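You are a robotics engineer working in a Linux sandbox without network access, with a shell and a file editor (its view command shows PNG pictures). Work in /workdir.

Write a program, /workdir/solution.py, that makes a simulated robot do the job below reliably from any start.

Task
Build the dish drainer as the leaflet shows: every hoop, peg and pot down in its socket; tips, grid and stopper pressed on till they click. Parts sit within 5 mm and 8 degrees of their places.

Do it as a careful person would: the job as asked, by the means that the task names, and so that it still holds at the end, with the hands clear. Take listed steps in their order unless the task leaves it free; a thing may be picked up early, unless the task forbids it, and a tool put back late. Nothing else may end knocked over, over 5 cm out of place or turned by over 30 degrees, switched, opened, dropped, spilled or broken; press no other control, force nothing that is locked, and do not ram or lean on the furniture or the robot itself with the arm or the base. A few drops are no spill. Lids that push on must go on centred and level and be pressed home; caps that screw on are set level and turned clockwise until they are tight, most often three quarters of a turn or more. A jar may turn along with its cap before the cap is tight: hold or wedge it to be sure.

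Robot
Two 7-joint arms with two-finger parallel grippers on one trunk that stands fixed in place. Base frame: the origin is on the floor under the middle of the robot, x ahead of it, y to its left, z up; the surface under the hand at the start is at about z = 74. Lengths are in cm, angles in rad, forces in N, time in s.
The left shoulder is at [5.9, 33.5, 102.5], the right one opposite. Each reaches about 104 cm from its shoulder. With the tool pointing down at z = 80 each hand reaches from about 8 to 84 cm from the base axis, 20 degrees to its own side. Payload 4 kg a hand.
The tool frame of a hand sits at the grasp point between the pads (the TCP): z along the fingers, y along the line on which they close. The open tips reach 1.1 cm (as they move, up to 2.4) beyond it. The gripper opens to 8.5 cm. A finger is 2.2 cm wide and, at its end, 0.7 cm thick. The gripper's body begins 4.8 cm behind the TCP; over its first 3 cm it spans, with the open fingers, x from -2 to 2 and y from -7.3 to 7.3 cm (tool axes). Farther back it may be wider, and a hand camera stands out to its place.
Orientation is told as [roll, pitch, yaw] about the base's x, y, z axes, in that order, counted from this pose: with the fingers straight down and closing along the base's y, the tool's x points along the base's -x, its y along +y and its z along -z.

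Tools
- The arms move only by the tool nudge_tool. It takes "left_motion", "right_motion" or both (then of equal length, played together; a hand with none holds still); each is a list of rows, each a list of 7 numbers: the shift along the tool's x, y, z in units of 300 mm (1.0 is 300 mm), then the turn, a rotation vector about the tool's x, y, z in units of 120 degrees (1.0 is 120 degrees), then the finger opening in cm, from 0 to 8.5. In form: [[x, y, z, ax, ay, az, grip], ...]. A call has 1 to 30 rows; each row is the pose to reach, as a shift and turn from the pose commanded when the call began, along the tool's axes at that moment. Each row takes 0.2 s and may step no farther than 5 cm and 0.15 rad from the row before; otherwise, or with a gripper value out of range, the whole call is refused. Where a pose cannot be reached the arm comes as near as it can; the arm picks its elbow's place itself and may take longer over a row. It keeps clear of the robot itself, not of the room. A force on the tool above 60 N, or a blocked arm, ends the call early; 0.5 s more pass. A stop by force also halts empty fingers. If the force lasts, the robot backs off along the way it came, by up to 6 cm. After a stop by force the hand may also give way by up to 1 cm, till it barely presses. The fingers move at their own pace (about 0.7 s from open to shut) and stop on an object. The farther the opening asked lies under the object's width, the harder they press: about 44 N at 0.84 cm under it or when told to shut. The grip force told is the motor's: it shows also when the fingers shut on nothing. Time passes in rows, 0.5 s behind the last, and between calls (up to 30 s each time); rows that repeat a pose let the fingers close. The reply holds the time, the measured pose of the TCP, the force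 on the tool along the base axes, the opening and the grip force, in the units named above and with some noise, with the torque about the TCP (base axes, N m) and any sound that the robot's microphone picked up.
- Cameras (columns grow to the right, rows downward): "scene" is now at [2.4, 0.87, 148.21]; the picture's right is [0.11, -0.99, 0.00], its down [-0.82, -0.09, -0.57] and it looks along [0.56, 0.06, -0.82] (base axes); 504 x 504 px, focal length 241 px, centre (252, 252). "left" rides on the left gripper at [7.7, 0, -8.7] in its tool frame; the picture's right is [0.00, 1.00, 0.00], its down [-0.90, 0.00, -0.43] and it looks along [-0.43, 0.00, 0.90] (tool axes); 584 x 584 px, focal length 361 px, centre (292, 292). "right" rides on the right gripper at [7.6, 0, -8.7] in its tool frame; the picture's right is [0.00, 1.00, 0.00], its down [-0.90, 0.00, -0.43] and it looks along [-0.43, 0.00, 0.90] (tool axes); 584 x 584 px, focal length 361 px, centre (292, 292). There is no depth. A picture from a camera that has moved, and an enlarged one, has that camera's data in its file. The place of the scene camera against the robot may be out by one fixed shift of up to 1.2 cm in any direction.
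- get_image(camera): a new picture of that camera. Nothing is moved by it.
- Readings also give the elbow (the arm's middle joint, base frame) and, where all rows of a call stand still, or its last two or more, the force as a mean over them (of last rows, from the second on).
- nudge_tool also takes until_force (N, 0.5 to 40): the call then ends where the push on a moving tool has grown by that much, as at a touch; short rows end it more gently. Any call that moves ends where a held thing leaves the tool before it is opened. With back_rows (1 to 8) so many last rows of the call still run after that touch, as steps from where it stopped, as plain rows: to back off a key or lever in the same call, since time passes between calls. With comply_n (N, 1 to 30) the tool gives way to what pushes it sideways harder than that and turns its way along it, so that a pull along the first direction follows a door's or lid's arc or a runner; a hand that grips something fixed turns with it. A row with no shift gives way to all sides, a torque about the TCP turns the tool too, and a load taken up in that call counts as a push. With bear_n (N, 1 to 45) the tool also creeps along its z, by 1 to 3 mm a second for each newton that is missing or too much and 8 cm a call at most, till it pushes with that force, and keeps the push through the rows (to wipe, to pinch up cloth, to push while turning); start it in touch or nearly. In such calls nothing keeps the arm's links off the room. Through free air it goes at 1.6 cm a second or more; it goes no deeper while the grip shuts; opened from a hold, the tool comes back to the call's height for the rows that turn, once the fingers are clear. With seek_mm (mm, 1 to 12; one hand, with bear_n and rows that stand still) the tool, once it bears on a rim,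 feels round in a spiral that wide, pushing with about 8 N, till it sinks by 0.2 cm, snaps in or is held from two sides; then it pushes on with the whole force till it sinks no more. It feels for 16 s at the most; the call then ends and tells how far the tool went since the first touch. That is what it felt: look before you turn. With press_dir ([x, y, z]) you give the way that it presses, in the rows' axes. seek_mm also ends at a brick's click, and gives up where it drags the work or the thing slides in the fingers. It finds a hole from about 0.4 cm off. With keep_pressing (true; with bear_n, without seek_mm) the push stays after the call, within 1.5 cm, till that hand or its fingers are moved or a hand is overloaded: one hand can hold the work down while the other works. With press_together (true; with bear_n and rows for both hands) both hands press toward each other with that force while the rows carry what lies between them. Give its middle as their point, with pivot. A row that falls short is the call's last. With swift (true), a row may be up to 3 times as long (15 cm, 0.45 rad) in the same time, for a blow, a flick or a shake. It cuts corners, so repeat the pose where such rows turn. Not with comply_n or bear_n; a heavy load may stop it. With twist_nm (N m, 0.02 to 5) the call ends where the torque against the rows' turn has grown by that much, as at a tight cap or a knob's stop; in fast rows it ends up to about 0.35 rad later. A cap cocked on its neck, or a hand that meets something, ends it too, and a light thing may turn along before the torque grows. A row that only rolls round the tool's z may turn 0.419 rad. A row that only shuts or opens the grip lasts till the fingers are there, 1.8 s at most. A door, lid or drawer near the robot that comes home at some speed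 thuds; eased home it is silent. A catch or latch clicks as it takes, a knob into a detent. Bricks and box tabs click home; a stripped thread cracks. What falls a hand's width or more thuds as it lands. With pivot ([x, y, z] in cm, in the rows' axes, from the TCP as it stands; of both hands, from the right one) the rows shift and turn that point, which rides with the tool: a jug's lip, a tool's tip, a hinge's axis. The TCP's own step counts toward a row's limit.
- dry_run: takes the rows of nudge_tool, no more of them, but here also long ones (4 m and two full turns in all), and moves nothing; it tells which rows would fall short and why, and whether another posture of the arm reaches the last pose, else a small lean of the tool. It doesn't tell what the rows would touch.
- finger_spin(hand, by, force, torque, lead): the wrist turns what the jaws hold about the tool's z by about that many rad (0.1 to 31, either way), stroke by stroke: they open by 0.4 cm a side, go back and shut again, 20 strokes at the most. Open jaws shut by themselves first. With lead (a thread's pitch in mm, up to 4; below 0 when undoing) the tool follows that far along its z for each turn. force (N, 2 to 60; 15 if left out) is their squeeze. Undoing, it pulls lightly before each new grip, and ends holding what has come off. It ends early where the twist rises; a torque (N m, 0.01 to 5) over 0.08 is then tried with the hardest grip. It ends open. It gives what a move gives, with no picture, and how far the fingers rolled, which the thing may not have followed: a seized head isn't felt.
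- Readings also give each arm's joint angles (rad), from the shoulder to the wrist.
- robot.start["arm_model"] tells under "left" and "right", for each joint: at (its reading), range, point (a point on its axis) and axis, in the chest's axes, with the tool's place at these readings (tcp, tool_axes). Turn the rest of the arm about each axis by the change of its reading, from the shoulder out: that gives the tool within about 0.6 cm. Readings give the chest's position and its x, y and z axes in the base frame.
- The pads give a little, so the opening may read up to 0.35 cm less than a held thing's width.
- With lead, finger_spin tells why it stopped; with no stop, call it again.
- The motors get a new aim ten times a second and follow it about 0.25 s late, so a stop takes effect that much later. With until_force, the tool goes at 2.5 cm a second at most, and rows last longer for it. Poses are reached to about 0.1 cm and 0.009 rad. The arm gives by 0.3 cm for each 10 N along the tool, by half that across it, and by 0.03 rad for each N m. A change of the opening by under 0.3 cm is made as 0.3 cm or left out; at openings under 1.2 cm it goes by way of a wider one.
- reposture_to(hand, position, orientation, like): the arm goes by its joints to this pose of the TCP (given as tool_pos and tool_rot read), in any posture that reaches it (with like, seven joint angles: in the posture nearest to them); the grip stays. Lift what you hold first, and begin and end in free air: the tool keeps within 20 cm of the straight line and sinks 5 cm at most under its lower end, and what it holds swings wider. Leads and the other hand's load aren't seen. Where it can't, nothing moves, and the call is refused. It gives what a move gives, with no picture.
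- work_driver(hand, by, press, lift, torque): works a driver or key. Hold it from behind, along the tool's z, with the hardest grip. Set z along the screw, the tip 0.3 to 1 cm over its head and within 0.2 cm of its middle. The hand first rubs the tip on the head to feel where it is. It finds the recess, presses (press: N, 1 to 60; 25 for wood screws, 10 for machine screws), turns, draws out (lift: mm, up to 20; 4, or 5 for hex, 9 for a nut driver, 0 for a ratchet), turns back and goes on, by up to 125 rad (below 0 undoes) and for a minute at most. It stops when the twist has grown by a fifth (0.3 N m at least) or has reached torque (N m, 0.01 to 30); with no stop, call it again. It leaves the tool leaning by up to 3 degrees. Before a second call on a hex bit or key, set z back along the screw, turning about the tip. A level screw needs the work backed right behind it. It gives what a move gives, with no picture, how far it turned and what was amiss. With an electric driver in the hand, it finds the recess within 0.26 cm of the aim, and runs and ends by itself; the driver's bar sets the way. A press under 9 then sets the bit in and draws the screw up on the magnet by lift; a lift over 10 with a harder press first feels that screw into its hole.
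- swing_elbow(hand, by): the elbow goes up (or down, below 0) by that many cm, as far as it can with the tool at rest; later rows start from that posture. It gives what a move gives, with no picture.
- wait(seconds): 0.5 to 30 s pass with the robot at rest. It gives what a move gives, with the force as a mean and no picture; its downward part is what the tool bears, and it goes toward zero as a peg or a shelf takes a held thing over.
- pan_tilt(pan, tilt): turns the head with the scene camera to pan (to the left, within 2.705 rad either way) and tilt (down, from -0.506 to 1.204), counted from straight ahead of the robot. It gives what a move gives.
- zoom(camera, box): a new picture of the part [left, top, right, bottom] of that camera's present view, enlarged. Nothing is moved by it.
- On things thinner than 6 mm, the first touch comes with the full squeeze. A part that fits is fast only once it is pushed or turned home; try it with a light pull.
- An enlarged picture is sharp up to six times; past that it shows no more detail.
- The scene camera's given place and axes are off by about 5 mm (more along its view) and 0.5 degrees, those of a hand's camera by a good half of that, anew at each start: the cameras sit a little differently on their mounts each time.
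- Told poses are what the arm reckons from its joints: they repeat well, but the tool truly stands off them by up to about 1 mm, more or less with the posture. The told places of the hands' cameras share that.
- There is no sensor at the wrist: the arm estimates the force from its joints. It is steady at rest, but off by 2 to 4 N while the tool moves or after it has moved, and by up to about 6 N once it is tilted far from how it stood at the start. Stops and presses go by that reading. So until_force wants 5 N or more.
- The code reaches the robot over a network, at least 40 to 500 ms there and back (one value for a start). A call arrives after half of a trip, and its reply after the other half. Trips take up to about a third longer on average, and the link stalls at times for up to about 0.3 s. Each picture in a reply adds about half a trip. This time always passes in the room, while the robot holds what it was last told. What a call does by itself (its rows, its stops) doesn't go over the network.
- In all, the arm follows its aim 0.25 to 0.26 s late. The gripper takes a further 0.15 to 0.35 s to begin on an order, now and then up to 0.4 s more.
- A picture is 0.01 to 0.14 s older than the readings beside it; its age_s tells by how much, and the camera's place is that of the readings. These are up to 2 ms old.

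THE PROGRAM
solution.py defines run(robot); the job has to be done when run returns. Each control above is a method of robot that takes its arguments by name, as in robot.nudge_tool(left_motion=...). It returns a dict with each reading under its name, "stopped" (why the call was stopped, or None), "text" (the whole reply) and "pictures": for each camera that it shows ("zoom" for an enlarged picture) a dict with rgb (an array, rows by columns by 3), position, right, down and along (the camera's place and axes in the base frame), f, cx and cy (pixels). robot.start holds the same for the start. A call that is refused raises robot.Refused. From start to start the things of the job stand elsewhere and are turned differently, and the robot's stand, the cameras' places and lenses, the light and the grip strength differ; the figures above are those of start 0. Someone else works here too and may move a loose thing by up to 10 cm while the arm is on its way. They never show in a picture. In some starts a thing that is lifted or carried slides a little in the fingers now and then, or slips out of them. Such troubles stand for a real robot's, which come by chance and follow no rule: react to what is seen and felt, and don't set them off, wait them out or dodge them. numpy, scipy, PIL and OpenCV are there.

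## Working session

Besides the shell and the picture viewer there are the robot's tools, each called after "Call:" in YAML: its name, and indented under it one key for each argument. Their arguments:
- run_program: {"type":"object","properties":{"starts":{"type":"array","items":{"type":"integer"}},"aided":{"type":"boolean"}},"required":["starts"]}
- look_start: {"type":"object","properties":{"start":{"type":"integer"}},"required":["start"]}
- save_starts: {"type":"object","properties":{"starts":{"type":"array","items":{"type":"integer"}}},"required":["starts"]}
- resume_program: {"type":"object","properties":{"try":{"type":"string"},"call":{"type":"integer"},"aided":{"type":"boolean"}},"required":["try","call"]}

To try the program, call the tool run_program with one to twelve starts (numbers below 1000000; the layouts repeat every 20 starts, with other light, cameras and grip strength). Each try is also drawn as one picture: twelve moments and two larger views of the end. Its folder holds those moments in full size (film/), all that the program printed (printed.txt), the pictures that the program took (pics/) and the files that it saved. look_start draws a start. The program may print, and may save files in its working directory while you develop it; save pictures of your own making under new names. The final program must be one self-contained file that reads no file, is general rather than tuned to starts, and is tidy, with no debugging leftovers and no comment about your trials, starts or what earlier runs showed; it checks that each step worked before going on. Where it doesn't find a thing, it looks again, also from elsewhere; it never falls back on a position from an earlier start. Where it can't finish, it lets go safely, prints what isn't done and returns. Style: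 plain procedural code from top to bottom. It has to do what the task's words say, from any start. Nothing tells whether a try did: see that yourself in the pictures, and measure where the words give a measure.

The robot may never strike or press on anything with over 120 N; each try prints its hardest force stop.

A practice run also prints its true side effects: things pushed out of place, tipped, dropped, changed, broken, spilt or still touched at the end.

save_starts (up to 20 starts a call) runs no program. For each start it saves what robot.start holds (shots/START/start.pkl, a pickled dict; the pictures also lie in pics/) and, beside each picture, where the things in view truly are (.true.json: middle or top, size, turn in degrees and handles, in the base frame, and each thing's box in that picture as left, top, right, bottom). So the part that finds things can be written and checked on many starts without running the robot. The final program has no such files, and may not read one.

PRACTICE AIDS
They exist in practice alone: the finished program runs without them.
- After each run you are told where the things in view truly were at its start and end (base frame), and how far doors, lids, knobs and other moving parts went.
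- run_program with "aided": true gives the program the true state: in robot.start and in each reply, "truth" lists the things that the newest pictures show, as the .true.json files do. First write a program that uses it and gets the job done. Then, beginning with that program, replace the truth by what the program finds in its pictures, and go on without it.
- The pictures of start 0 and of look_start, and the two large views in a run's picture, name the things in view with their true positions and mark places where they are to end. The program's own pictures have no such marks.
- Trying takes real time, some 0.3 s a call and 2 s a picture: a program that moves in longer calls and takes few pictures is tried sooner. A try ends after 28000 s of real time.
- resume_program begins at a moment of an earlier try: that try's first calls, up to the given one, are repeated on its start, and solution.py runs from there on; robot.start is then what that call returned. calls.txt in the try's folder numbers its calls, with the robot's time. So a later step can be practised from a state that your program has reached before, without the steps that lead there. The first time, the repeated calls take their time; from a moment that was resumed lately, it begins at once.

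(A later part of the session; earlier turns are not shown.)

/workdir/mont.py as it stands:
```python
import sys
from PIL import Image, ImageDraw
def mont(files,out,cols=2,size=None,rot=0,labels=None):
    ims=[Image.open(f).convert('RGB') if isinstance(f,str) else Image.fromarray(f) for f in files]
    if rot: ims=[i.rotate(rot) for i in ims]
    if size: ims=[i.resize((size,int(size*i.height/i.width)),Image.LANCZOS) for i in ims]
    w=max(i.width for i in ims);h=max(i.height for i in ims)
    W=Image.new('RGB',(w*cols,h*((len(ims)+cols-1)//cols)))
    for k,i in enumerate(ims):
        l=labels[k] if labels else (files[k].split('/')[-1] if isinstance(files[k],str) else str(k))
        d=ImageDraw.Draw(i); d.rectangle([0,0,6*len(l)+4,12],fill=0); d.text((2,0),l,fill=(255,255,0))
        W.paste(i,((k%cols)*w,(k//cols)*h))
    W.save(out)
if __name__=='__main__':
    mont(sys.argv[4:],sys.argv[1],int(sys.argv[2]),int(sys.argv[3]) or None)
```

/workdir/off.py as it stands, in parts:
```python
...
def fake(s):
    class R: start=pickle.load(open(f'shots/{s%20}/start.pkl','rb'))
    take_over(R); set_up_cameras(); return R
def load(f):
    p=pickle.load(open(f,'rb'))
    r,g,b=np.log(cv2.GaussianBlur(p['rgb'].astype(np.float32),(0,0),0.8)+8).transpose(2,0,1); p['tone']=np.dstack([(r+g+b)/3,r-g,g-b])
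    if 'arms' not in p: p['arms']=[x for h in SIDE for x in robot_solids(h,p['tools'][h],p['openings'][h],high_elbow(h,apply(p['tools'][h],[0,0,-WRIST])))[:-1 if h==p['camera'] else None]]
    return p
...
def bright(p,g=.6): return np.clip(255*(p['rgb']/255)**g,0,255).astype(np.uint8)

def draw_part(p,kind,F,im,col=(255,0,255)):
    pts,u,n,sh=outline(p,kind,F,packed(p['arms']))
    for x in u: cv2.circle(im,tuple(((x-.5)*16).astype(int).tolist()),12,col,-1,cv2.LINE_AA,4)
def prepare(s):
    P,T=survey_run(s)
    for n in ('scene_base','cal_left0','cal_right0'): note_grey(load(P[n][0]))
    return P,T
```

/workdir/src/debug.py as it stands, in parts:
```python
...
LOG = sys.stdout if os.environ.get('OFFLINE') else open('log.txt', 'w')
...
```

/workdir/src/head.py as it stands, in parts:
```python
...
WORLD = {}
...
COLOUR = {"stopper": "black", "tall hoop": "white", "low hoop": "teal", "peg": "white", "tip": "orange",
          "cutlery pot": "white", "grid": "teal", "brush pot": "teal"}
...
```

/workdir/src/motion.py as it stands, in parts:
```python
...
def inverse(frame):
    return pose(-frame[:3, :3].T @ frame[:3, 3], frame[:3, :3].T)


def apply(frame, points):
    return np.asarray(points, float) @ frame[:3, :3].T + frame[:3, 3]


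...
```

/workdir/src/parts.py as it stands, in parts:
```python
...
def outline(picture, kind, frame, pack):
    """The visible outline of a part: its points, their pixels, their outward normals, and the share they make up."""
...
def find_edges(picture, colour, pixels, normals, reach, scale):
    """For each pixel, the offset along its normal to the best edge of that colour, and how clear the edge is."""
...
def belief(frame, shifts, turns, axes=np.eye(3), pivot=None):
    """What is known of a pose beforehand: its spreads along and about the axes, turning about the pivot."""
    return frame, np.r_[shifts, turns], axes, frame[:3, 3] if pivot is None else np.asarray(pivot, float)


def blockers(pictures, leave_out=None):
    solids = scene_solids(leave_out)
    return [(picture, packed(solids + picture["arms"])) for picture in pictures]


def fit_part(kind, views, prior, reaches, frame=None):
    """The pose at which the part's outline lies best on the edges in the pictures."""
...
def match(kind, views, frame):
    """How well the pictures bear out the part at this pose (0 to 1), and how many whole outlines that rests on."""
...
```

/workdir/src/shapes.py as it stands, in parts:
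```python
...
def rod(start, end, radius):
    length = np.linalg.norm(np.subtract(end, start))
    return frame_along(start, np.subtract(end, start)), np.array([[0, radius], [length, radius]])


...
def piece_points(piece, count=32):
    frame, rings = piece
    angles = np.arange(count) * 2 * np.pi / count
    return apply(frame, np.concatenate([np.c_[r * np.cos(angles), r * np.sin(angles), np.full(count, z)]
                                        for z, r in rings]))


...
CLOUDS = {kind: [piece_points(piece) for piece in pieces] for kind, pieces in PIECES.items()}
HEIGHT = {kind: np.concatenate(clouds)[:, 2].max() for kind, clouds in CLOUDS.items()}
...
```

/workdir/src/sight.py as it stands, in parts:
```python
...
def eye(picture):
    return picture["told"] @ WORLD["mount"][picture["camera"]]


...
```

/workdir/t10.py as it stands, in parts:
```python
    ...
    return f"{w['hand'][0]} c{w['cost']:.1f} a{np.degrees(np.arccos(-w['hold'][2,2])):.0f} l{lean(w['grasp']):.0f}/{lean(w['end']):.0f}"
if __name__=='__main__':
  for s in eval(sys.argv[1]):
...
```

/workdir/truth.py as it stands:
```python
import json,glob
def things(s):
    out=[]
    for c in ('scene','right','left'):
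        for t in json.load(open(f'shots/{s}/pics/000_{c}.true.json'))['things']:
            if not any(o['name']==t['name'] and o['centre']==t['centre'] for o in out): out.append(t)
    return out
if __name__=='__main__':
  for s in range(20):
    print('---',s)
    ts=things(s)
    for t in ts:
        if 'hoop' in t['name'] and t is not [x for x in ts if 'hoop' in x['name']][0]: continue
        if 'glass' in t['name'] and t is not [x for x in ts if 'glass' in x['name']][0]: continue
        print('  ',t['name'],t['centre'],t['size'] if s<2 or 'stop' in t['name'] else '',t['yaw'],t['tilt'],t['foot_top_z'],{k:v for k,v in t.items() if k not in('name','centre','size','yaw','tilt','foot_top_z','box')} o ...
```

Call:
run_program:
  starts: [8]
  aided: true

```text
start 8: the program ran to its end; ended at 601 s after 444 calls; force stops 0; side effects: none; picture: runs/013_start8/film.png
truly, at the start (base frame, cm): drainer base middle [48.4, 5.0, 75.3], turned -89.0 degrees; tall hoop middle [41.4, 47.0, 80.6], turned -94.0 degrees; tall hoop middle [56.3, 46.0, 80.6], turned -94.0 degrees; tall hoop middle [40.8, 39.6, 80.6], turned -94.0 degrees; low hoop middle [55.8, 38.5, 78.9], turned -94.0 degrees; low hoop middle [40.3, 32.1, 78.9], turned -94.0 degrees; low hoop middle [55.3, 31.0, 78.9], turned -94.0 degrees; glass peg middle [38.0, -27.2, 80.2], turned -86.0 degrees; glass peg middle [44.2, -26.9, 80.2], turned -86.0 degrees; glass peg middle [50.4, -26.5, 80.2], turned -86.0 degrees; cutlery pot middle [64.9, -24.5, 79.7], turned -43.0 degrees; brush pot middle [40.0, -37.8, 78.1], turned 65.0 degrees; peg tip middle [57.9, -20.1, 75.7], turned -101.0 degrees; peg tip middle [59.3, -16.1, 75.7], turned -66.0 degrees; peg tip middle [40.6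, -31.4, 75.7], turned -133.0 degrees; cutlery grid middle [57.8, -37.6, 75.4], turned -58.0 degrees
truly, at the end (base frame, cm): drainer base middle [48.4, 5.0, 75.3], turned -89.0 degrees; tall hoop middle [52.3, 11.9, 80.5], turned -89.0 degrees; tall hoop middle [52.2, 15.3, 80.5], turned -89.0 degrees; tall hoop middle [52.1, 18.9, 80.5], turned -89.0 degrees; low hoop middle [52.3, 8.4, 78.8], turned -89.0 degrees; low hoop middle [52.5, 1.4, 78.8], turned -89.0 degrees; low hoop middle [52.4, 4.9, 78.8], turned -89.0 degrees; glass peg middle [40.6, 2.3, 80.1], turned -50.0 degrees; glass peg middle [40.4, 9.9, 80.1], turned -41.0 degrees; glass peg middle [40.4, 17.3, 80.1], turned -38.0 degrees; cutlery pot middle [55.4, -6.5, 79.6], turned -20.0 degrees; brush pot middle [47.3, -6.7, 78.0], turned 145.0 degrees; peg tip middle [40.4, 9.9, 85.6], turned -69.0 degrees; peg tip middle [40.6, 2.3, 85.6], turned -36.0 degrees; peg tip middle [40.4, 17.3, 85.6], turned -96.0 degrees; cutlery grid middle [55.4, -6.5, 84.3], turned -21.0 degrees
```

```bash
cd /workdir; grep -v '^ \.\|^PIC\|^  fit' runs/013_start8/log.txt | cut -c1-150 | sed 's/  */ /g' | grep -v "^way\|anchor" | head -150
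```

```text
base [0.09, 0.47] 18
leaflet 0.28713107 (array([68.96, 2.4 ]), np.float64(0.06000000000000037))
calibration 0.3621574906119369 {'left': array([ 0.45, 0.11, -0.02, -1.98, 1.73, -1.48]), 'right': array([-0.06, -0.1 , 0.87, -0.26, -0.7 , 1.54]),
== ('stopper', 0) 0 66.8
examined stopper [ 46.13 -15.28 76.14] 0 0.95 
before grasp stopper [ 0. 0.05 -0. ] 0.98 1.0 
 held stopper 0.32 [ 0.02 -0.01 0.02] [ 0. 0. -0.] 
 held stopper 0.27 [-0.14 0.01 -0.64] [-0. -0.03 -0. ] 
 correction [-0.06 -0.03 0.02] 0.0
 inserted stopper left 0.16
 clicked True 0.01
== ('stopper', 0) 1 102.5
checked ('stopper', 0) 0.31 1.77 rise 0.05 
checked ('stopper', 0) 0.64 2.0 rise 0.03 
== ('tall hoop', 0) 0 105.5
before grasp tall hoop [ 0.26 -0.05 -0. ] 0.93 0.99 T [ 0.17 -0.1 -0.02] tilt 0/0
 held tall hoop 0.89 [-0.18 -0.03 0.1 ] [ 0. -0.01 0. ] T [-0.06 0.03 -0.07] tilt 0/0
 held tall hoop 0.87 [-0.21 -0.03 0.19] [ 0. -0.01 0. ] T [-0.09 0.03 -0.16] tilt 0/0
 correction [ 0.15 -0.05 0.1 ] 0.009
 inserted tall hoop left -0.13
 clicked False -0.13
== ('tall hoop', 0) 1 129.4
checked ('tall hoop', 0) 0.9 1.76 rise -0.24 T [-0.06 0.08 -0.24] tilt 0/0
== ('tall hoop', 1) 0 129.4
before grasp tall hoop [ 0.23 -0.03 -0. ] 0.93 0.99 T [ 0.15 -0.08 -0.02] tilt 0/0
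== ('tall hoop', 1) 1 145.8
hunt tall hoop [52.02 15.36 76. ]
hunt tall hoop [58.26 22. 76. ]
hunt tall hoop [58.26 0. 76. ]
hunt tall hoop [36.26 22. 76. ]
hunt tall hoop [36.26 0. 76. ]
hunt tall hoop [80.26 22. 76. ]
hunt tall hoop [58.26 44. 76. ]
examined tall hoop [56.32 45.94 80.59] 0 0.73 T [ 0.02 -0.06 -0.01] tilt 0/0
before grasp tall hoop [ 0.07 -0.07 -0. ] 0.92 0.99 T [ 0.09 -0.09 -0.02] tilt 0/0
 held tall hoop 0.92 [-0.11 -0.07 0.07] [ 0.01 -0.01 0. ] T [-0.03 0.05 -0.08] tilt 0/0
 held tall hoop 0.89 [-0.13 -0.08 0.19] [ 0.01 -0. 0. ] T [-0.06 0.06 -0.2 ] tilt 0/0
 correction [ 0.1 -0.03 0.07] 0.01
 inserted tall hoop left -0.07
 clicked False -0.07
== ('tall hoop', 1) 2 226.6
checked ('tall hoop', 1) 0.9 1.75 rise -0.23 T [-0.08 0.08 -0.23] tilt 0/0
== ('tall hoop', 2) 0 226.6
before grasp tall hoop [ 0.21 -0.09 -0. ] 0.93 0.99 T [ 0.17 -0.07 -0.02] tilt 0/0
 held tall hoop 0.94 [-0.08 -0.12 0.09] [ 0.01 -0.01 0. ] T [-0.11 0.01 -0.11] tilt 0/1
 held tall hoop 0.9 [-0.1 -0.11 0.21] [ 0.01 -0. 0. ] T [-0.13 0.01 -0.23] tilt 0/1
 correction [ 0.11 -0.03 0.09] 0.011
 inserted tall hoop left -0.08
 clicked False -0.08
== ('tall hoop', 2) 1 247.4
checked ('tall hoop', 2) 0.9 1.7 rise -0.26 T [-0.12 0.12 -0.26] tilt 1/0
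== ('low hoop', 0) 0 247.4
before grasp low hoop [ 0.22 0.01 -0.01] 0.89 0.98 T [ 0.06 -0.03 0.02] tilt 0/0
 held low hoop 0.93 [-0.05 -0.07 0.14] [ 0.01 -0. 0. ] T [-0.11 0.05 -0.11] tilt 0/1
 held low hoop 0.88 [-0.17 -0.09 0.25] [ 0.01 -0.02 0. ] T [-0.17 0.05 -0.22] tilt 1/1
 correction [ 0.14 -0.03 0.14] 0.011
 inserted low hoop left 0.79
 clicked False 0.79
== ('low hoop', 0) 1 266.8
checked ('low hoop', 0) 0.94 1.7 rise -0.37 T [-0.08 -0.02 -0.32] tilt 0/0
== ('low hoop', 1) 0 266.8
before grasp low hoop [ 0.25 -0.08 -0.01] 0.89 0.98 T [ 0.06 -0.06 0.02] tilt 1/0
 held low hoop 0.91 [-0.01 -0.08 0.16] [ 0.01 -0. -0. ] T [-0.16 -0.02 -0.24] tilt 1/1
 held low hoop 0.89 [-0.04 -0.1 0.26] [ 0.02 -0. 0. ] T [-0.18 -0.01 -0.34] tilt 1/1
 correction [ 0.15 -0.02 0.16] 0.012
 inserted low hoop left -0.17
 clicked False -0.17
== ('low hoop', 1) 1 287.2
checked ('low hoop', 1) 0.95 1.69 rise -0.32 T [-0.16 -0.01 -0.27] tilt 0/0
== ('low hoop', 2) 0 287.2
before grasp low hoop [ 0.2 -0.1 -0.01] 0.88 0.98 T [ 0.11 -0.12 0.02] tilt 0/0
 held low hoop 0.87 [-0.05 0.02 0.21] [-0. -0. -0.] T [-0.11 0.02 0.01] tilt 0/0
 held low hoop 0.84 [-0.2 0.01 0.48] [-0. -0.01 0. ] T [-0.2 0.03 -0.27] tilt 1/0
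 correction [ 0.19 -0.04 0.21] 0.002
 inserted low hoop left 0.04
 clicked False 0.04
== ('low hoop', 2) 1 309.2
checked ('low hoop', 2) 0.94 1.86 rise -0.32 T [-0.22 0.07 -0.27] tilt 0/0
== ('peg', 0) 0 309.2
 dry run: right hand would fall short: row 6, 7 (row 6: the arm would meet the other arm; short by 26.0 cm and 0.524 rad; another posture of the arm 
 dry run: right hand would fall short: row 6, 7 (row 6: the arm would meet the other arm; short by 26.0 cm and 0.227 rad; another posture of the arm 
 dry run: right hand would fall short: row 5, 6, 7 (row 5: the arm would meet the other arm; short by 2.0 cm and 0.07 rad; another posture of the arm
 dry run: right hand would fall short: row 6, 7 (row 6: the arm would meet the other arm; short by 26.9 cm and 0.087 rad; another posture of the arm 
 dry run: right hand would fall short: row 6, 7, 8 (row 6: the arm would meet the other arm; short by 9.0 cm and 0.384 rad; another posture of the ar
 dry run: right hand would fall short: row 6, 7, 8 (row 6: the arm would meet the other arm; short by 2.8 cm and 0.087 rad; another posture of the ar
 dry run: right hand would fall short: row 6, 7 (row 6: the arm would meet the other arm; short by 26.9 cm and 0.401 rad; another posture of the arm 
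 dry run: right hand would fall short: row 6, 7 (row 6: the arm would meet the other arm; short by 7.7 cm and 0.157 rad; another posture of the arm r
== ('peg', 0) 1 316.4
examined peg [ 50.23 -26.48 80.2 ] 0 0.85 T [-0.17 0.02 0. ] tilt 0/0
before grasp peg [-0.01 0.01 -0. ] 0.73 0.88 T [-0.17 0.03 -0. ] tilt 0/0
 held peg 0.8 [ 0.14 -0.06 0.05] [ 0. -0. 0.] T [-0.03 0.05 -0.09] tilt 0/0
 held peg 0.77 [ 0.15 -0.05 0.11] [-0. -0.01 0. ] T [-0.02 0.09 -0.15] tilt 0/0
 correction [-0.07 -0.23 0.05] 0.002
 inserted peg left -0.03
 clicked False -0.03
== ('peg', 0) 2 343.3
checked ('peg', 0) 0.93 1.51 rise 0.05 T [-0.05 0.09 0.05] tilt 0/0
== ('peg', 1) 0 343.3
before grasp peg [ 0. 0.01 -0. ] 0.76 0.88 T [-0.16 0.05 0. ] tilt 0/0
 held peg 0.79 [ 0.11 -0.1 0.06] [ 0. -0. 0.] T [ 0.05 0.06 -0.05] tilt 0/0
 held peg 0.73 [ 0.12 -0.09 0.14] [ 0. -0.01 0. ] T [ 0.06 0.1 -0.13] tilt 0/0
 correction [-0.04 -0.16 0.06] 0.006
 inserted peg left -0.06
 clicked False -0.06
== ('peg', 1) 1 364.8
checked ('peg', 1) 0.93 1.5 rise 0.05 T [-0.13 0.02 0.05] tilt 0/0
== ('peg', 2) 0 364.8
before grasp peg [-0.04 -0.03 -0. ] 0.71 0.88 T [-0.19 -0.03 0. ] tilt 0/0
 held peg 0.82 [ 0.14 -0.06 0.02] [0. 0.01 0. ] T [-0.07 0.05 0.01] tilt 1/1
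 held peg 0.78 [ 0.13 -0.04 0.11] [-0. 0. 0.] T [-0.06 0.07 -0.08] tilt 0/1
 correction [ 0.01 -0.08 0.02] 0.011
 inserted peg left 0.01
 clicked False 0.01
== ('peg', 2) 1 385.7
checked ('peg', 2) 0.94 1.47 rise 0.08 T [-0.12 0.02 0.08] tilt 0/0
== ('tip', 0) 0 385.7
examined tip [ 40.39 -31.42 75.75] 0 1.03 T [-0.21 -0.02 0.05] tilt 0/0
before grasp tip [-0. 0.05 0.01] 0.93 1.0 T [-0.2 0.02 0.06] tilt 1/0
 carrier (np.float64(0.8867635211890018), np.float64(1.3680445151033387)) T [-0.12 0.05 0. ] tilt 1/0
 held tip 0.81 [ 0.08 -0.04 0.01] [ 0. -0.01 -0. ] T [-0.1 0.04 0.13] tilt 0/1
 held tip 0.77 [ 0.09 -0.04 -0.01] [ 0. -0. -0.] T [-0.11 0.05 0.15] tilt 0/1
 correction [-0.03 -0.09 -0.04] 0.008
 inserted tip left 0.58
 clicked True 0.02
== ('tip', 0) 1 421.1
checked ('tip', 0) 0.95 1.84 rise 0.19 T [-0.27 0.02 0.23] tilt 1/0
== ('tip', 1) 0 421.1
examined tip [ 57.77 -20.11 75.76] 0 1.02 T [-0.13 -0.01 0.06] tilt 0/0
before grasp tip [-0.04 0.02 0.01] 0.92 1.0 T [-0.17 0. 0.07] tilt 1/0
 carrier (np.float64(0.9445133274514216), np.float64(1.3192989524576952)) T [-0.16 0.01 0. ] tilt 0/0
 held tip 0.86 [ 0. -0.06 0.01] [ 0. -0.01 -0. ] T [-0.07 0.08 0.04] tilt 0/1
 held tip 0.81 [ 0.01 -0.06 0.02] [ 0. 0.01 -0. ] T [-0.06 0.07 0.04] tilt 1/1
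 correction [-0.06 -0.05 -0.03] 0.006
 inserted tip left 0.62
 clicked True 0.02
== ('tip', 1) 1 458.0
checked ('tip', 1) 0.96 1.83 rise 0.16 T [-0.12 0.02 0.2 ] tilt 1/0
== ('tip', 2) 0 458.0
examined tip [ 59.12 -16.13 75.75] 0 1.0 T [-0.18 -0.03 0.05] tilt 0/0
before grasp tip [0.02 0.02 0.01] 0.93 1.0 T [-0.17 -0.01 0.06] tilt 1/0
 carrier (np.float64(0.9362658485701277), np.float64(1.3097081596188207)) T [-0.12 0.02 0. ] tilt 0/0
 held tip 0.96 [ 0.09 -0.05 0.01] [ 0. -0. -0.] T [-0.05 -0.04 0.1 ] tilt 0/1
 held tip 0.92 [ 0.1 -0.05 -0.01] [ 0. -0.02 -0. ] T [-0.04 -0.01 0.12] tilt 1/1
 correction [-0.03 -0.16 -0.07] 0.001
 inserted tip left 0.54
 clicked True 0.07
== ('tip', 2) 1 488.4
checked ('tip', 2) 0.96 1.77 rise 0.14 T [-0.14 0.11 0.18] tilt 0/1
== ('cutlery pot', 0) 0 488.4
examined cutlery pot [ 64.74 -24.49 79.7 ] 0 0.89 T [-0.16 0.01 -0. ] tilt 0/0
```

View /workdir/runs/013_start8/film.png

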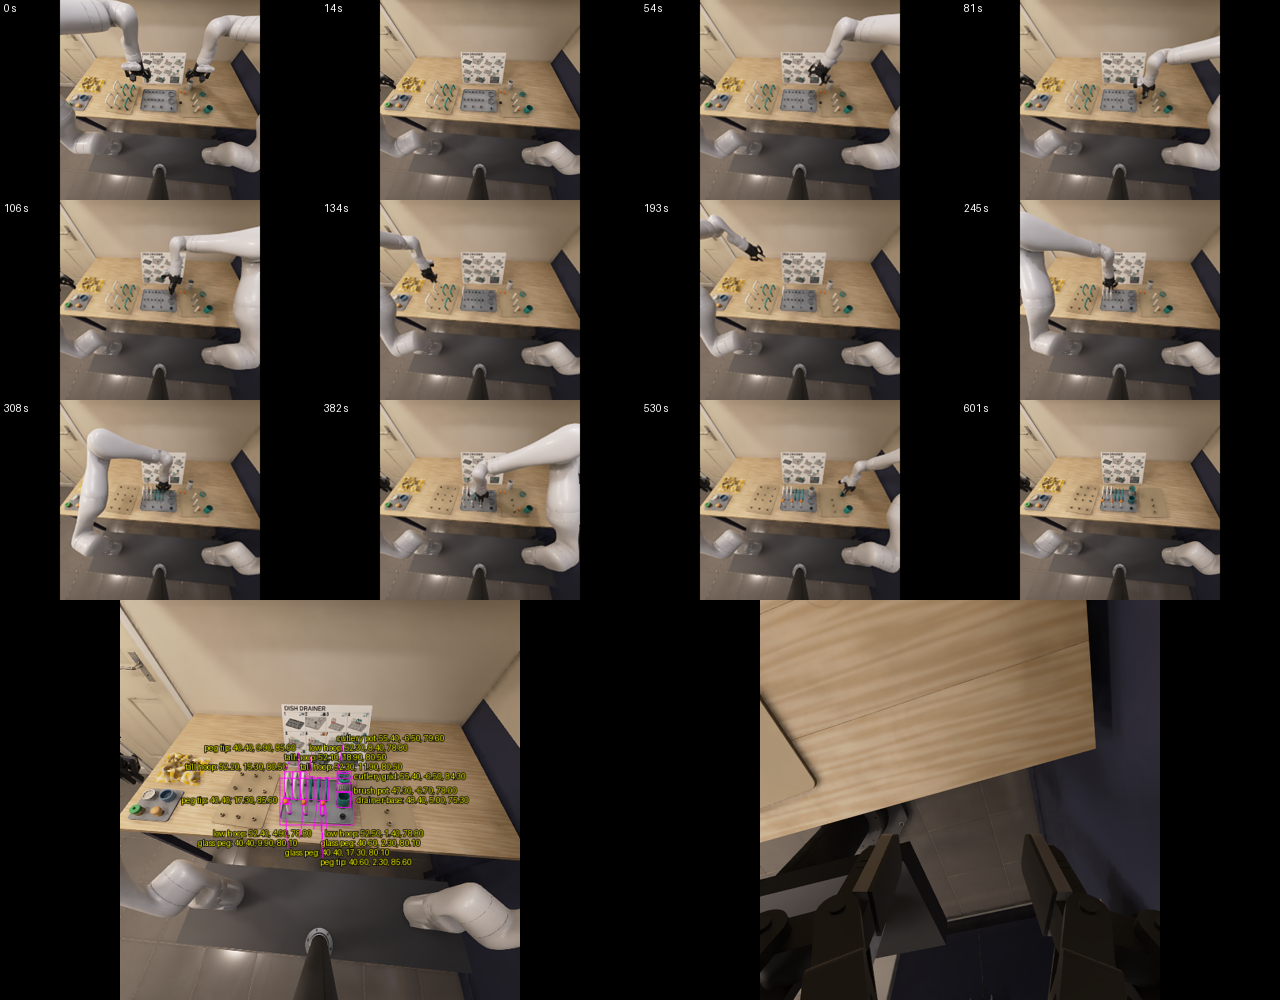

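```bash
cd /workdir; awk '/== \(.tall hoop., 1\) 0/,/hunt tall/' runs/013_start8/log.txt | cut -c1-230 | sed 's/  */ /g'; grep -n "anchor" runs/013_start8/log.txt | cut -c1-60 | sed 's/  */ /g;s/anchor//' | paste - - - | head -14; awk '/== \(.tip., 0\) 0/,/== \(.tip., 0\) 1/' runs/013_start8/log.txt | tail -14 | sed 's/  */ /g;s/q \[[^]]*\]//' | cut -c1-170; tail -32 runs/013_start8/log.txt | grep -v "^ \." | cut -c1-150
```

```text
== ('tall hoop', 1) 0 129.4
way ('left', False, 0.1, 'lean', array([0., 0.]), 'to', 0)
 . 132.4 l [56.13 45.91 97.29] e [-0.09 0.02 -0.04] [ 1. -0. 4.] F [0.2, -0.2, -1.5] op 2.17 q [-0.47 0.58 -0.37 1.34 0.21 1.26 0.16] 
PIC 35 left
before grasp tall hoop [ 0.23 -0.03 -0. ] 0.93 0.99 T [ 0.15 -0.08 -0.02] tilt 0/0
 . 133.9 l [56.35 45.95 89.67] e [-0.1 0. 0.04] [1. 0. 2.] F [0.2, 0.3, 1.2] op 2.17 q [-0.46 0.66 -0.34 1.46 0.23 1.06 0.14] 
 . 135.8 l [56.4 45.93 87.25] e [-0.05 -0.02 -0.08] [-0. 0. 2.] F [-0.6, -1.3, -1.0] op 2.17 q [-0.45 0.69 -0.33 1.49 0.24 1. 0.13] {'until_force': 9} 
 . 137.4 l [56.4 45.93 87.25] e [-0.04 -0.01 -0.06] [-2. 0. 2.] F [-0.6, -1.3, -0.7] op 1.2 q [-0.45 0.69 -0.33 1.49 0.24 1. 0.13] 
 . 139.1 l [56.38 45.92 90.32] e [-0.05 -0.02 0.03] [0. 0. 2.] F [-2.7, -1.2, -3.9] op 0.0 q [-0.46 0.66 -0.34 1.45 0.23 1.08 0.14] row 4 (left hand): the held thing left the tool; the commanded p 
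 . 142.7 l [52.03 15.36 90.31] e [-0.05 -0.03 0.04] [-0. 1. 0.] F [0.7, -0.2, -3.1] op 0.0 q [ 0.14 0.6 -0.36 1.55 0.23 1.03 -0.58] 
 . 144.3 l [52.03 15.37 90.32] e [-0.04 -0.01 0.04] [-2. 1. 0.] F [0.6, -0.3, -3.1] op 2.79 q [ 0.14 0.6 -0.36 1.55 0.23 1.03 -0.58] 
 . 145.8 l [52.09 15.44 95.3 ] e [0.03 0.06 0.01] [-2. 1. 0.] F [0.5, -1.7, -2.6] op 2.79 q [ 0.13 0.55 -0.37 1.47 0.21 1.17 -0.55] 
== ('tall hoop', 1) 1 145.8
 . 147.7 l [ 54.6 22.93 104.45] e [0.02 0.03 0.02] [ 1. -3. -0.] F [-0.4, -0.7, -1.8] op 2.79 q [-0.23 0.47 -0.4 1.33 -0.12 1.33 -0.49] 
PIC 36 left
 . 151.4 l [ 49.38 8.74 104.72] e [ 0.02 -0.05 -0.03] [-1. 4. -1.] F [-0.2, 0.3, -1.8] op 2.79 q [ 0.37 0.48 -0.52 1.34 0.53 1.42 -0.15] 
PIC 37 left
hunt tall hoop [52.02 15.36 76. ]
76:  0.48 6 0.4 1 [0.07 0.04] [48.31 5.01]	95:  0.51 5 0.59 1 [0.04 0.01] [48.26 5.03]	101:  0.52 9 0.42 1 [0.02 0.04] [48.26 5.02]
116:  0.49 12 0.5 7 [-0.09 0.08] [48.26 5.02]	129:  0.46 10 0.48 9 [-0.1 0.06] [48.26 5.02]	232:  0.47 13 0.46 8 [-0.08 0.06] [48.26 5.02]
245:  0.45 11 0.42 8 [-0.08 0.06] [48.26 5.02]	259:  0.45 11 0.43 7 [-0.09 0.04] [48.26 5.01]	272:  0.42 9 0.4 8 [-0.1 0.05] [48.26 5.02]
286:  0.41 11 0.38 5 [-0.11 0.05] [48.26 5.01]	299:  0.41 9 0.39 5 [-0.1 0.05] [48.26 5.01]	313:  0.4 8 0.37 5 [-0.14 0.06] [48.25 5.02]
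326:  0.39 7 0.32 3 [-0.15 0.06] [48.25 5.02]	341:  0.37 5 0.39 3 [-0.15 0.04] [48.25 5.02]	354:  0.32 4 0.38 3 [-0.15 0.05] [48.25 5.01]
385:  0.34 2 0.38 2 [0.13 0.07] [48.25 5.01]	398:  0.3 1 0.35 3 [0.12 0.12] [48.25 5.01]	412:  0.28 2 0.28 1 [0.11 0. ] [48.25 5.01]
425:  0.26 1 0.32 2 [0.1 0.08] [48.25 5.01]	439:  0.3 3 0.35 2 [0.05 0.04] [48.25 5.01]	452:  0.29 2 0.27 1 [0.04 0.07] [48.25 5.01]
472:  0.14 0 0.15 0 [0. 0.] [48.25 5.01]	494:  0.14 0 0.17 1 [0. 0.] [48.25 5.01]	514:  0.15 0 0.22 1 [0.05 0.06] [48.25 5.01]
536:  0.13 0 0.18 0 [0. 0.] [48.25 5.01]	556:  0.28 2 0.32 1 [0.05 0.06] [48.25 5.01]	575:  0.28 2 0.32 1 [0.04 0.05] [48.25 5.01]
595:  0.38 2 0.43 2 [ 0.02 -0.01] [48.25 5.01]	608:  0.3 1 0.38 1 [ 0.03 -0. ] [48.25 5.01]	628:  0.36 1 0.4 1 [ 0.04 -0. ] [48.25 5.01]
653:  0.43 1 0.4 1 [ 0.05 -0.01] [48.25 5.01]	669:  0.43 1 0.4 2 [ 0.02 -0.04] [48.25 5.01]	689:  0.28 1 0.25 1 [ 0.09 -0.03] [48.25 5.01]
702:  0.1 0 0.16 0 [0. 0.] [48.25 5.01]		
 . 409.2 r [40.23 17.38 88.07] e [0.02 0.06 0.98] [ 2. 3. -2.] F [2.1, 1.6, 2.8] op 2.07  {'until_force': 9} row 6 (right hand): the force on the tool changed by as much 
 inserted tip left 0.58
 . 410.3 r [40.24 17.29 88.08] e [ 0.01 -0.09 0.26] [ 2. -1. -0.] F [1.6, 0.7, 5.1] op 2.07  
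 . 411.5 r [40.29 17.43 88.08] e [ 0.05 -0.05 0.51] [ 6. -3. -0.] F [1.2, 1.9, 8.7] op 2.07  
 . 412.6 r [40.22 17.5 88.04] e [0.03 0.04 0.72] [ 1. -7. -1.] F [0.5, 1.3, 11.1] op 2.07  
 . 413.8 r [40.27 17.43 88.02] e [0.07 0.07 0.95] [ 5. -9. -1.] F [0.5, 0.2, 13.3] op 2.07  
 . 414.9 r [40.26 17.44 87.93] e [0.09 0.13 1.11] [ 5. -10. -1.] F [1.3, -0.1, 16.4] op 2.07  
 . 415.9 r [40.23 17.44 87.84] e [0.08 0.19 1.27] [ 9. -12. -1.] F [1.8, -0.6, 19.1] op 2.07  
 . 417.0 r [40.24 17.35 87.48] e [0.07 0.16 1.16] [ 5. -6. 1.] F [0.4, -2.4, 17.7] op 2.07  ['heard: snap']
 . 418.2 r [40.21 17.28 87.51] e [-0.03 -0.07 0.03] [-4. -2. 1.] F [0.9, -0.1, 2.0] op 2.07  
 clicked True 0.02
 . 419.7 r [40.2 17.28 87.51] e [-0.04 -0.07 0.03] [-4. -2. 1.] F [0.7, -0.3, 1.3] op 2.72  
 . 421.1 r [40.19 17.28 92.51] e [-0.04 -0.05 0.02] [-2. -4. -0.] F [2.1, 1.8, -1.0] op 2.72  
== ('tip', 0) 1 421.1
PIC 141 right
  fit brush pot 0.55 0.95 [ 39.81 -37.85  78.09] 0
examined brush pot [ 39.81 -37.85  78.09] 0 0.95 T [-0.19 -0.05 -0.01] tilt 0/0
way ('right', False, 0.2, 'lean', array([0., 0.]), 'to', 0)
PIC 142 right
before grasp brush pot [0.02 0.02 0.  ] 0.89 1.0 T [-0.17 -0.03 -0.  ] tilt 0/0
PIC 143 scene
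PIC 144 right
  anchor 0.28 1 0.25 1 [ 0.09 -0.03] [48.25  5.01]
  held brush pot 0.94 [ 0.23 -0.05  0.03] [-0.  0. -0.] T [-0.06  0.06 -0.04] tilt 0/0
  held brush pot 0.89 [ 0.25 -0.04  0.03] [-0.  0. -0.] T [-0.09  0.08 -0.04] tilt 0/0
  correction [ 0.1  -0.07  0.03] 0.006
  inserted brush pot left 0.01
  clicked False 0.01
== ('brush pot', 0) 1 595.7
PIC 145 scene
PIC 146 right
  anchor 0.1 0 0.16 0 [0. 0.] [48.25  5.01]
checked ('brush pot', 0) 0.93 1.17 rise 0.02 T [-0.13 -0.01  0.02] tilt 1/0
END 601.2 146 pictures
```

```bash
cd /workdir; cat > ov.py <<'EOF'
"""python3 ov.py RUN n1 n2 ... [-r raw] : pictures with the program's belief (as of the NEXT picture if n is negative) drawn in"""
exec(open('off.py').read())
def restore(run,n):
    p=load(f'{run}/p{n:03d}.pkl'); w=p['world']; WORLD.update({k:w[k] for k in ('base','mount','grey','boards','leaflet','parts')}); return p
if __name__=='__main__':
    run=glob.glob('runs/'+sys.argv[1])[0]; fake(int(run.split('start')[1])); ims=[]
    for a in sys.argv[2:]:
        if a=='-r': continue
        p=restore(run,int(a)); im=bright(p,.7).copy()
        if '-r' not in sys.argv:
            for q in WORLD['parts']: draw_part(p,q['kind'],q['pose'],im)
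        cv2.putText(im,a,(5,25),0,.9,(255,255,0),2); ims.append(cv2.resize(im,(584,584)))
    c=3 if len(ims)>4 else 2 if len(ims)==4 else len(ims); ims+=[ims[0]*0]*(-len(ims)%c)
    big=np.vstack([np.hstack(ims[i:i+c]) for i in range(0,len(ims),c)])
    cv2.imwrite('v/m.png',big[...,::-1])
EOF
grep -n "^PIC\|^==" runs/013_start8/log.txt | sed -n '18,42p' | awk -F: '{printf "%s | ", $2}'; python3 ov.py 013_start8 22 23 30 31 32 34
```

```text
PIC 18 right | PIC 19 right | == ('stopper', 0) 0 66.8 | PIC 20 right | PIC 21 right | PIC 22 right | PIC 23 scene | PIC 24 right | == ('stopper', 0) 1 102.5 | PIC 25 scene | PIC 26 right | PIC 27 right | PIC 28 scene | PIC 29 right | == ('tall hoop', 0) 0 105.5 | PIC 30 left | PIC 31 scene | PIC 32 left | == ('tall hoop', 0) 1 129.4 | PIC 33 scene | PIC 34 left | == ('tall hoop', 1) 0 129.4 | PIC 35 left | == ('tall hoop', 1) 1 145.8 | PIC 36 left | 
```

View /workdir/v/m.png

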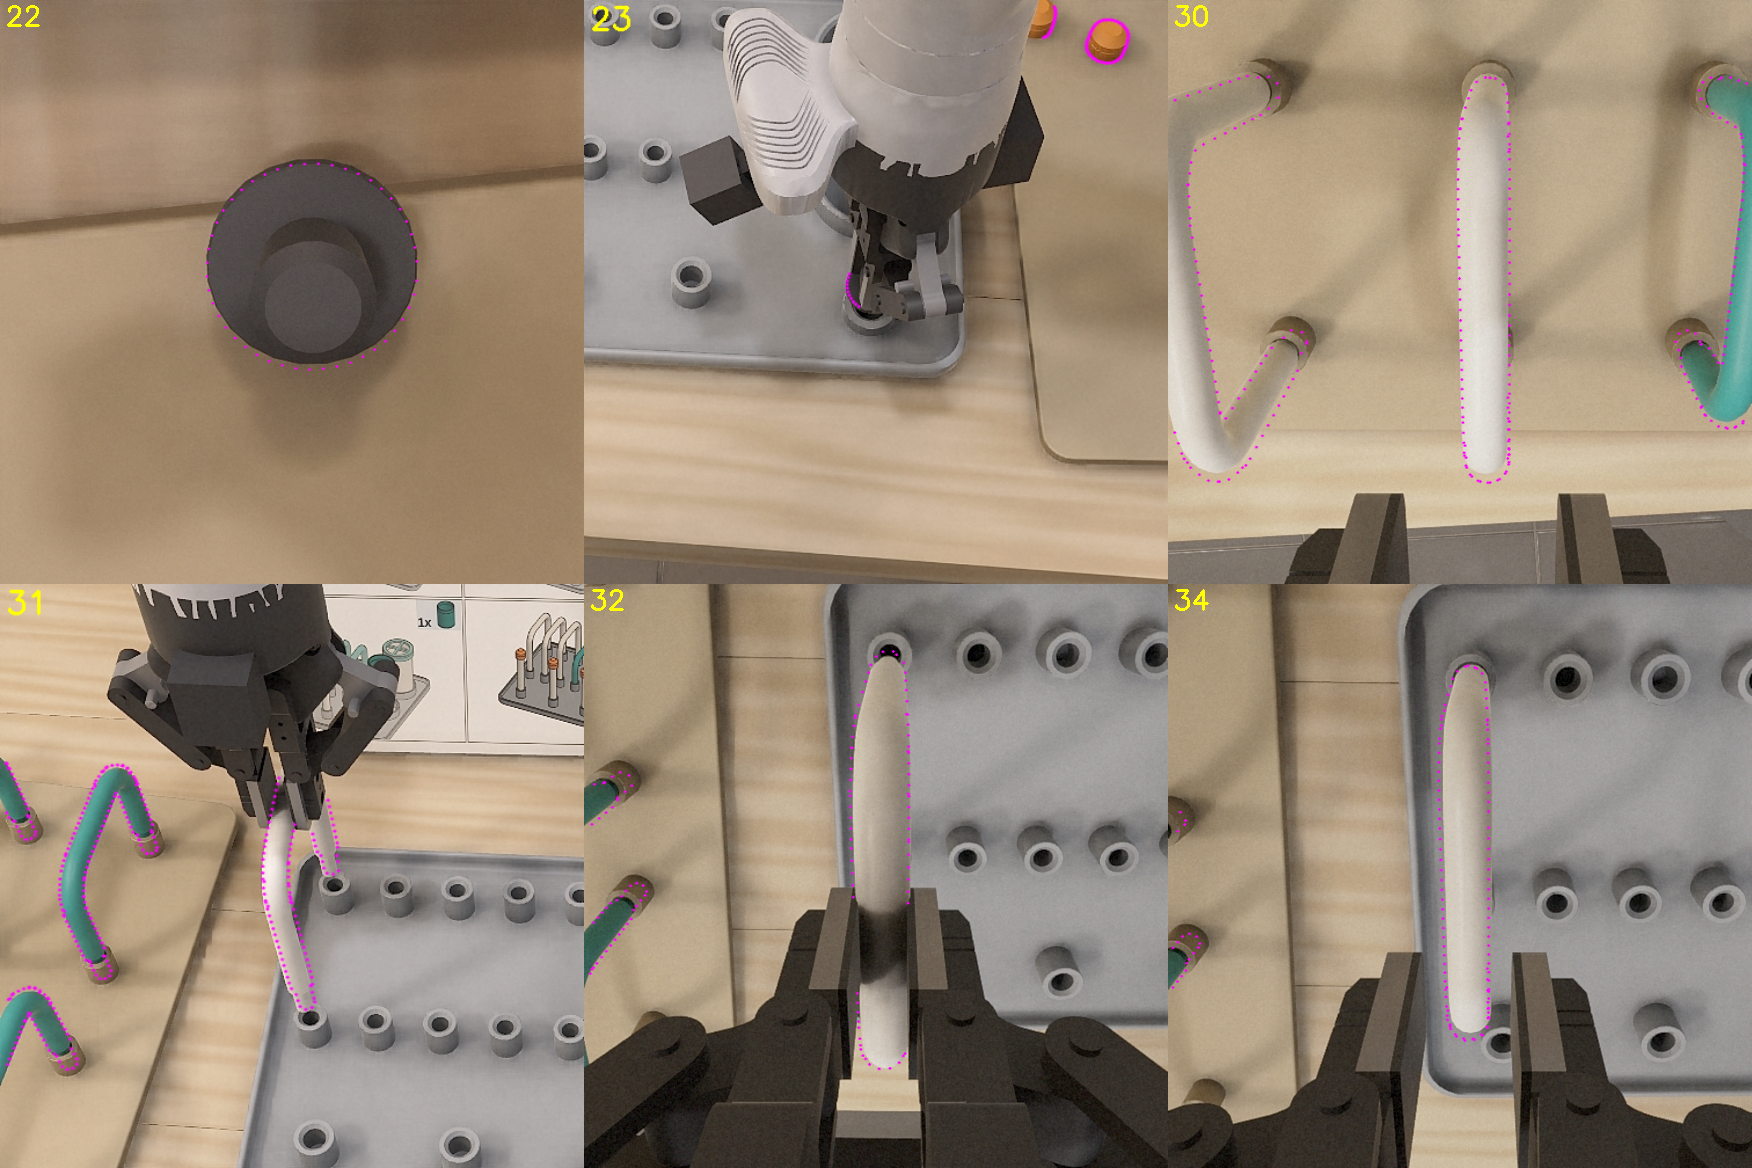

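```bash
cd /workdir; cat > t11.py <<'EOF'
exec(open('off.py').read())
import io; LOG=io.StringIO()
def pieces(height,R,dh,r,n=4):
    bend=[(4.5-R+R*np.cos(a),height+dh-r-R+R*np.sin(a)) for a in np.linspace(0,np.pi/2,n)]
    line=[(0,y,z) for y,z in [(4.5,1.9)]+bend+[(-y,z) for y,z in bend[::-1]]+[(-4.5,1.9)]]
    return [rod((0,y,0),(0,y,1.9),.42) for y in (-4.5,4.5)]+[rod(a,b,r) for a,b in zip(line,line[1:])]
pts=[]
for s in (0,2,4,6,8,11,15,17):
    P,T=prepare(s); WORLD.update(pickle.load(open(f'v/world{s}.pkl','rb')))
    ps=[load(f) for f in P['close_hoop']+P['over_left0']+P['over_left1']+P['over_left2']]
    for q in WORLD['parts']:
        if 'hoop' not in q['kind']: continue
        views=blockers(ps,q); k=q['kind']
        F=fit_part(k,views,belief(q['pose'],[.3,.3,.01],[.003,.003,.05]),(.4,.3,.2))
        for p,pack in views[:2]:
            X,u,n,sh=outline(p,k,F,pack)
            if len(X)<30: continue
            sc=p['f']/np.linalg.norm(X-eye(p)[:3,3],axis=1); off,cl=find_edges(p,COLOUR[k],u,n,.45,sc.mean())
            L=apply(inverse(F),X); N=np.c_[n,0*n[:,0]]@eye(p)[:3,:3].T@F[:3,:3]
            for l,nn,o,c in zip(L,N,off/sc,cl):
                if c>.3: pts.append((k=='tall hoop',abs(l[1]),HEIGHT[k]-l[2],nn[0],nn[1]*np.sign(l[1]),nn[2],o))
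A=np.array(pts)
for tall in (1,0):
  B=A[A[:,0]==tall]
  for name,sel,d in [('leg',(B[:,2]>3.5)&(B[:,2]<6),(1,0)),('bend0',(B[:,2]>1.9)&(B[:,2]<3)&(B[:,1]>3.3),(.97,.26)),('bend45',(B[:,2]<1.9)&(B[:,1]>3.3)&(B[:,2]>.5),(.7,.7)),('bend75',(B[:,1]>2.3)&(B[:,1]<3.3),(.26,.97)),('top',B[:,1]<1.5,(0,1))]:
    C=B[sel]; a=C[:,4]*d[0]+C[:,5]*d[1]; M=np.c_[a,np.ones(len(a))]; w=np.ones(len(a))
    for _ in range(8): x=np.linalg.lstsq(M*w[:,None],C[:,6]*w,rcond=None)[0]; w=1/np.sqrt(1+((C[:,6]-M@x)/.04)**2)
    print(tall,name,len(a),'outward shift, radius change',x.round(3))
EOF
OMP_NUM_THREADS=1 python3 t11.py
```

```text
1 leg 111 outward shift, radius change [ 0.05 -0.02]
1 bend0 214 outward shift, radius change [ 0.02 -0.02]
1 bend45 383 outward shift, radius change [-0.05 -0.02]
1 bend75 256 outward shift, radius change [ 0.15 -0.02]
1 top 388 outward shift, radius change [ 0.16 -0.02]
0 leg 144 outward shift, radius change [-0.01 -0.01]
0 bend0 206 outward shift, radius change [-0.07  0.01]
0 bend45 379 outward shift, radius change [-0.14 -0.02]
0 bend75 250 outward shift, radius change [-0.13 -0.02]
0 top 379 outward shift, radius change [-0.12 -0.02]
```

```bash
cd /workdir; cat > t11.py <<'EOF'
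exec(open('ov.py').read().split("if __name__")[0])
import io; LOG=io.StringIO()
def pieces(height,R,dh,r=.585,n=5):
    bend=[(4.5-R+R*np.cos(a),height+dh-r-R+R*np.sin(a)) for a in np.linspace(0,np.pi/2,n)]
    line=[(0,y,z) for y,z in [(4.5,1.9)]+bend+[(-y,z) for y,z in bend[::-1]]+[(-4.5,1.9)]]
    return [rod((0,y,0),(0,y,1.9),.42) for y in (-4.5,4.5)]+[rod(a,b,r) for a,b in zip(line,line[1:])]
k=sys.argv[1]+' hoop'; cases=[]
for s in (0,4,6,11,15,17):
    P,T=prepare(s); WORLD.update(pickle.load(open(f'v/world{s}.pkl','rb')))
    ps=[load(f) for f in P['close_hoop']+P['over_left0']+P['over_left2']+P['scene_left']]
    for q in [q for q in WORLD['parts'] if q['kind']==k][:2]: cases.append((dict(WORLD,grey=dict(WORLD['grey'])),blockers(ps,q),q['pose']))
for R in (2,2.4,2.8,3.2):
    row=[]
    for dh in (-.2,-.1,0,.1,.2):
        CLOUDS[k]=[piece_points(p) for p in pieces(HEIGHT[k],R,dh)]; sc=[]
        for w,views,F in cases:
            WORLD.update(w); F=fit_part(k,views,belief(F,[.3,.3,.01],[.003,.003,.05]),(.3,.2)); sc.append(match(k,views,F)[0])
        row.append(np.mean(sc))
    print(k,R,(np.array(row)*100).round(1))
EOF
export OMP_NUM_THREADS=1; python3 t11.py tall > v/a.txt & python3 t11.py low; wait; cat v/a.txt; python3 - <<'EOF'
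import truth
print([(t['name'],t['size'],t['foot_top_z']) for t in truth.things(8) if 'hoop' in t['name']][::3])
EOF
```

```text
low hoop 2 [87.6 85.6 82.4 77.6 72.1]
low hoop 2.4 [87.2 87.9 87.3 85.2 81.1]
low hoop 2.8 [75.5 77.  77.9 78.  77.3]
low hoop 3.2 [65.9 66.5 66.7 66.6 66.4]
tall hoop 2 [80.9 79.8 77.2 74.3 71.1]
tall hoop 2.4 [78.9 80.2 80.3 79.3 77.1]
tall hoop 2.8 [70.5 72.2 73.7 74.9 75. ]
tall hoop 3.2 [64.3 65.2 65.9 66.5 66.9]
[('tall hoop', [1.2, 10.6, 11.6], [74.8, 86.4]), ('low hoop', [1.2, 10.6, 8.3], [74.8, 83.1])]
```

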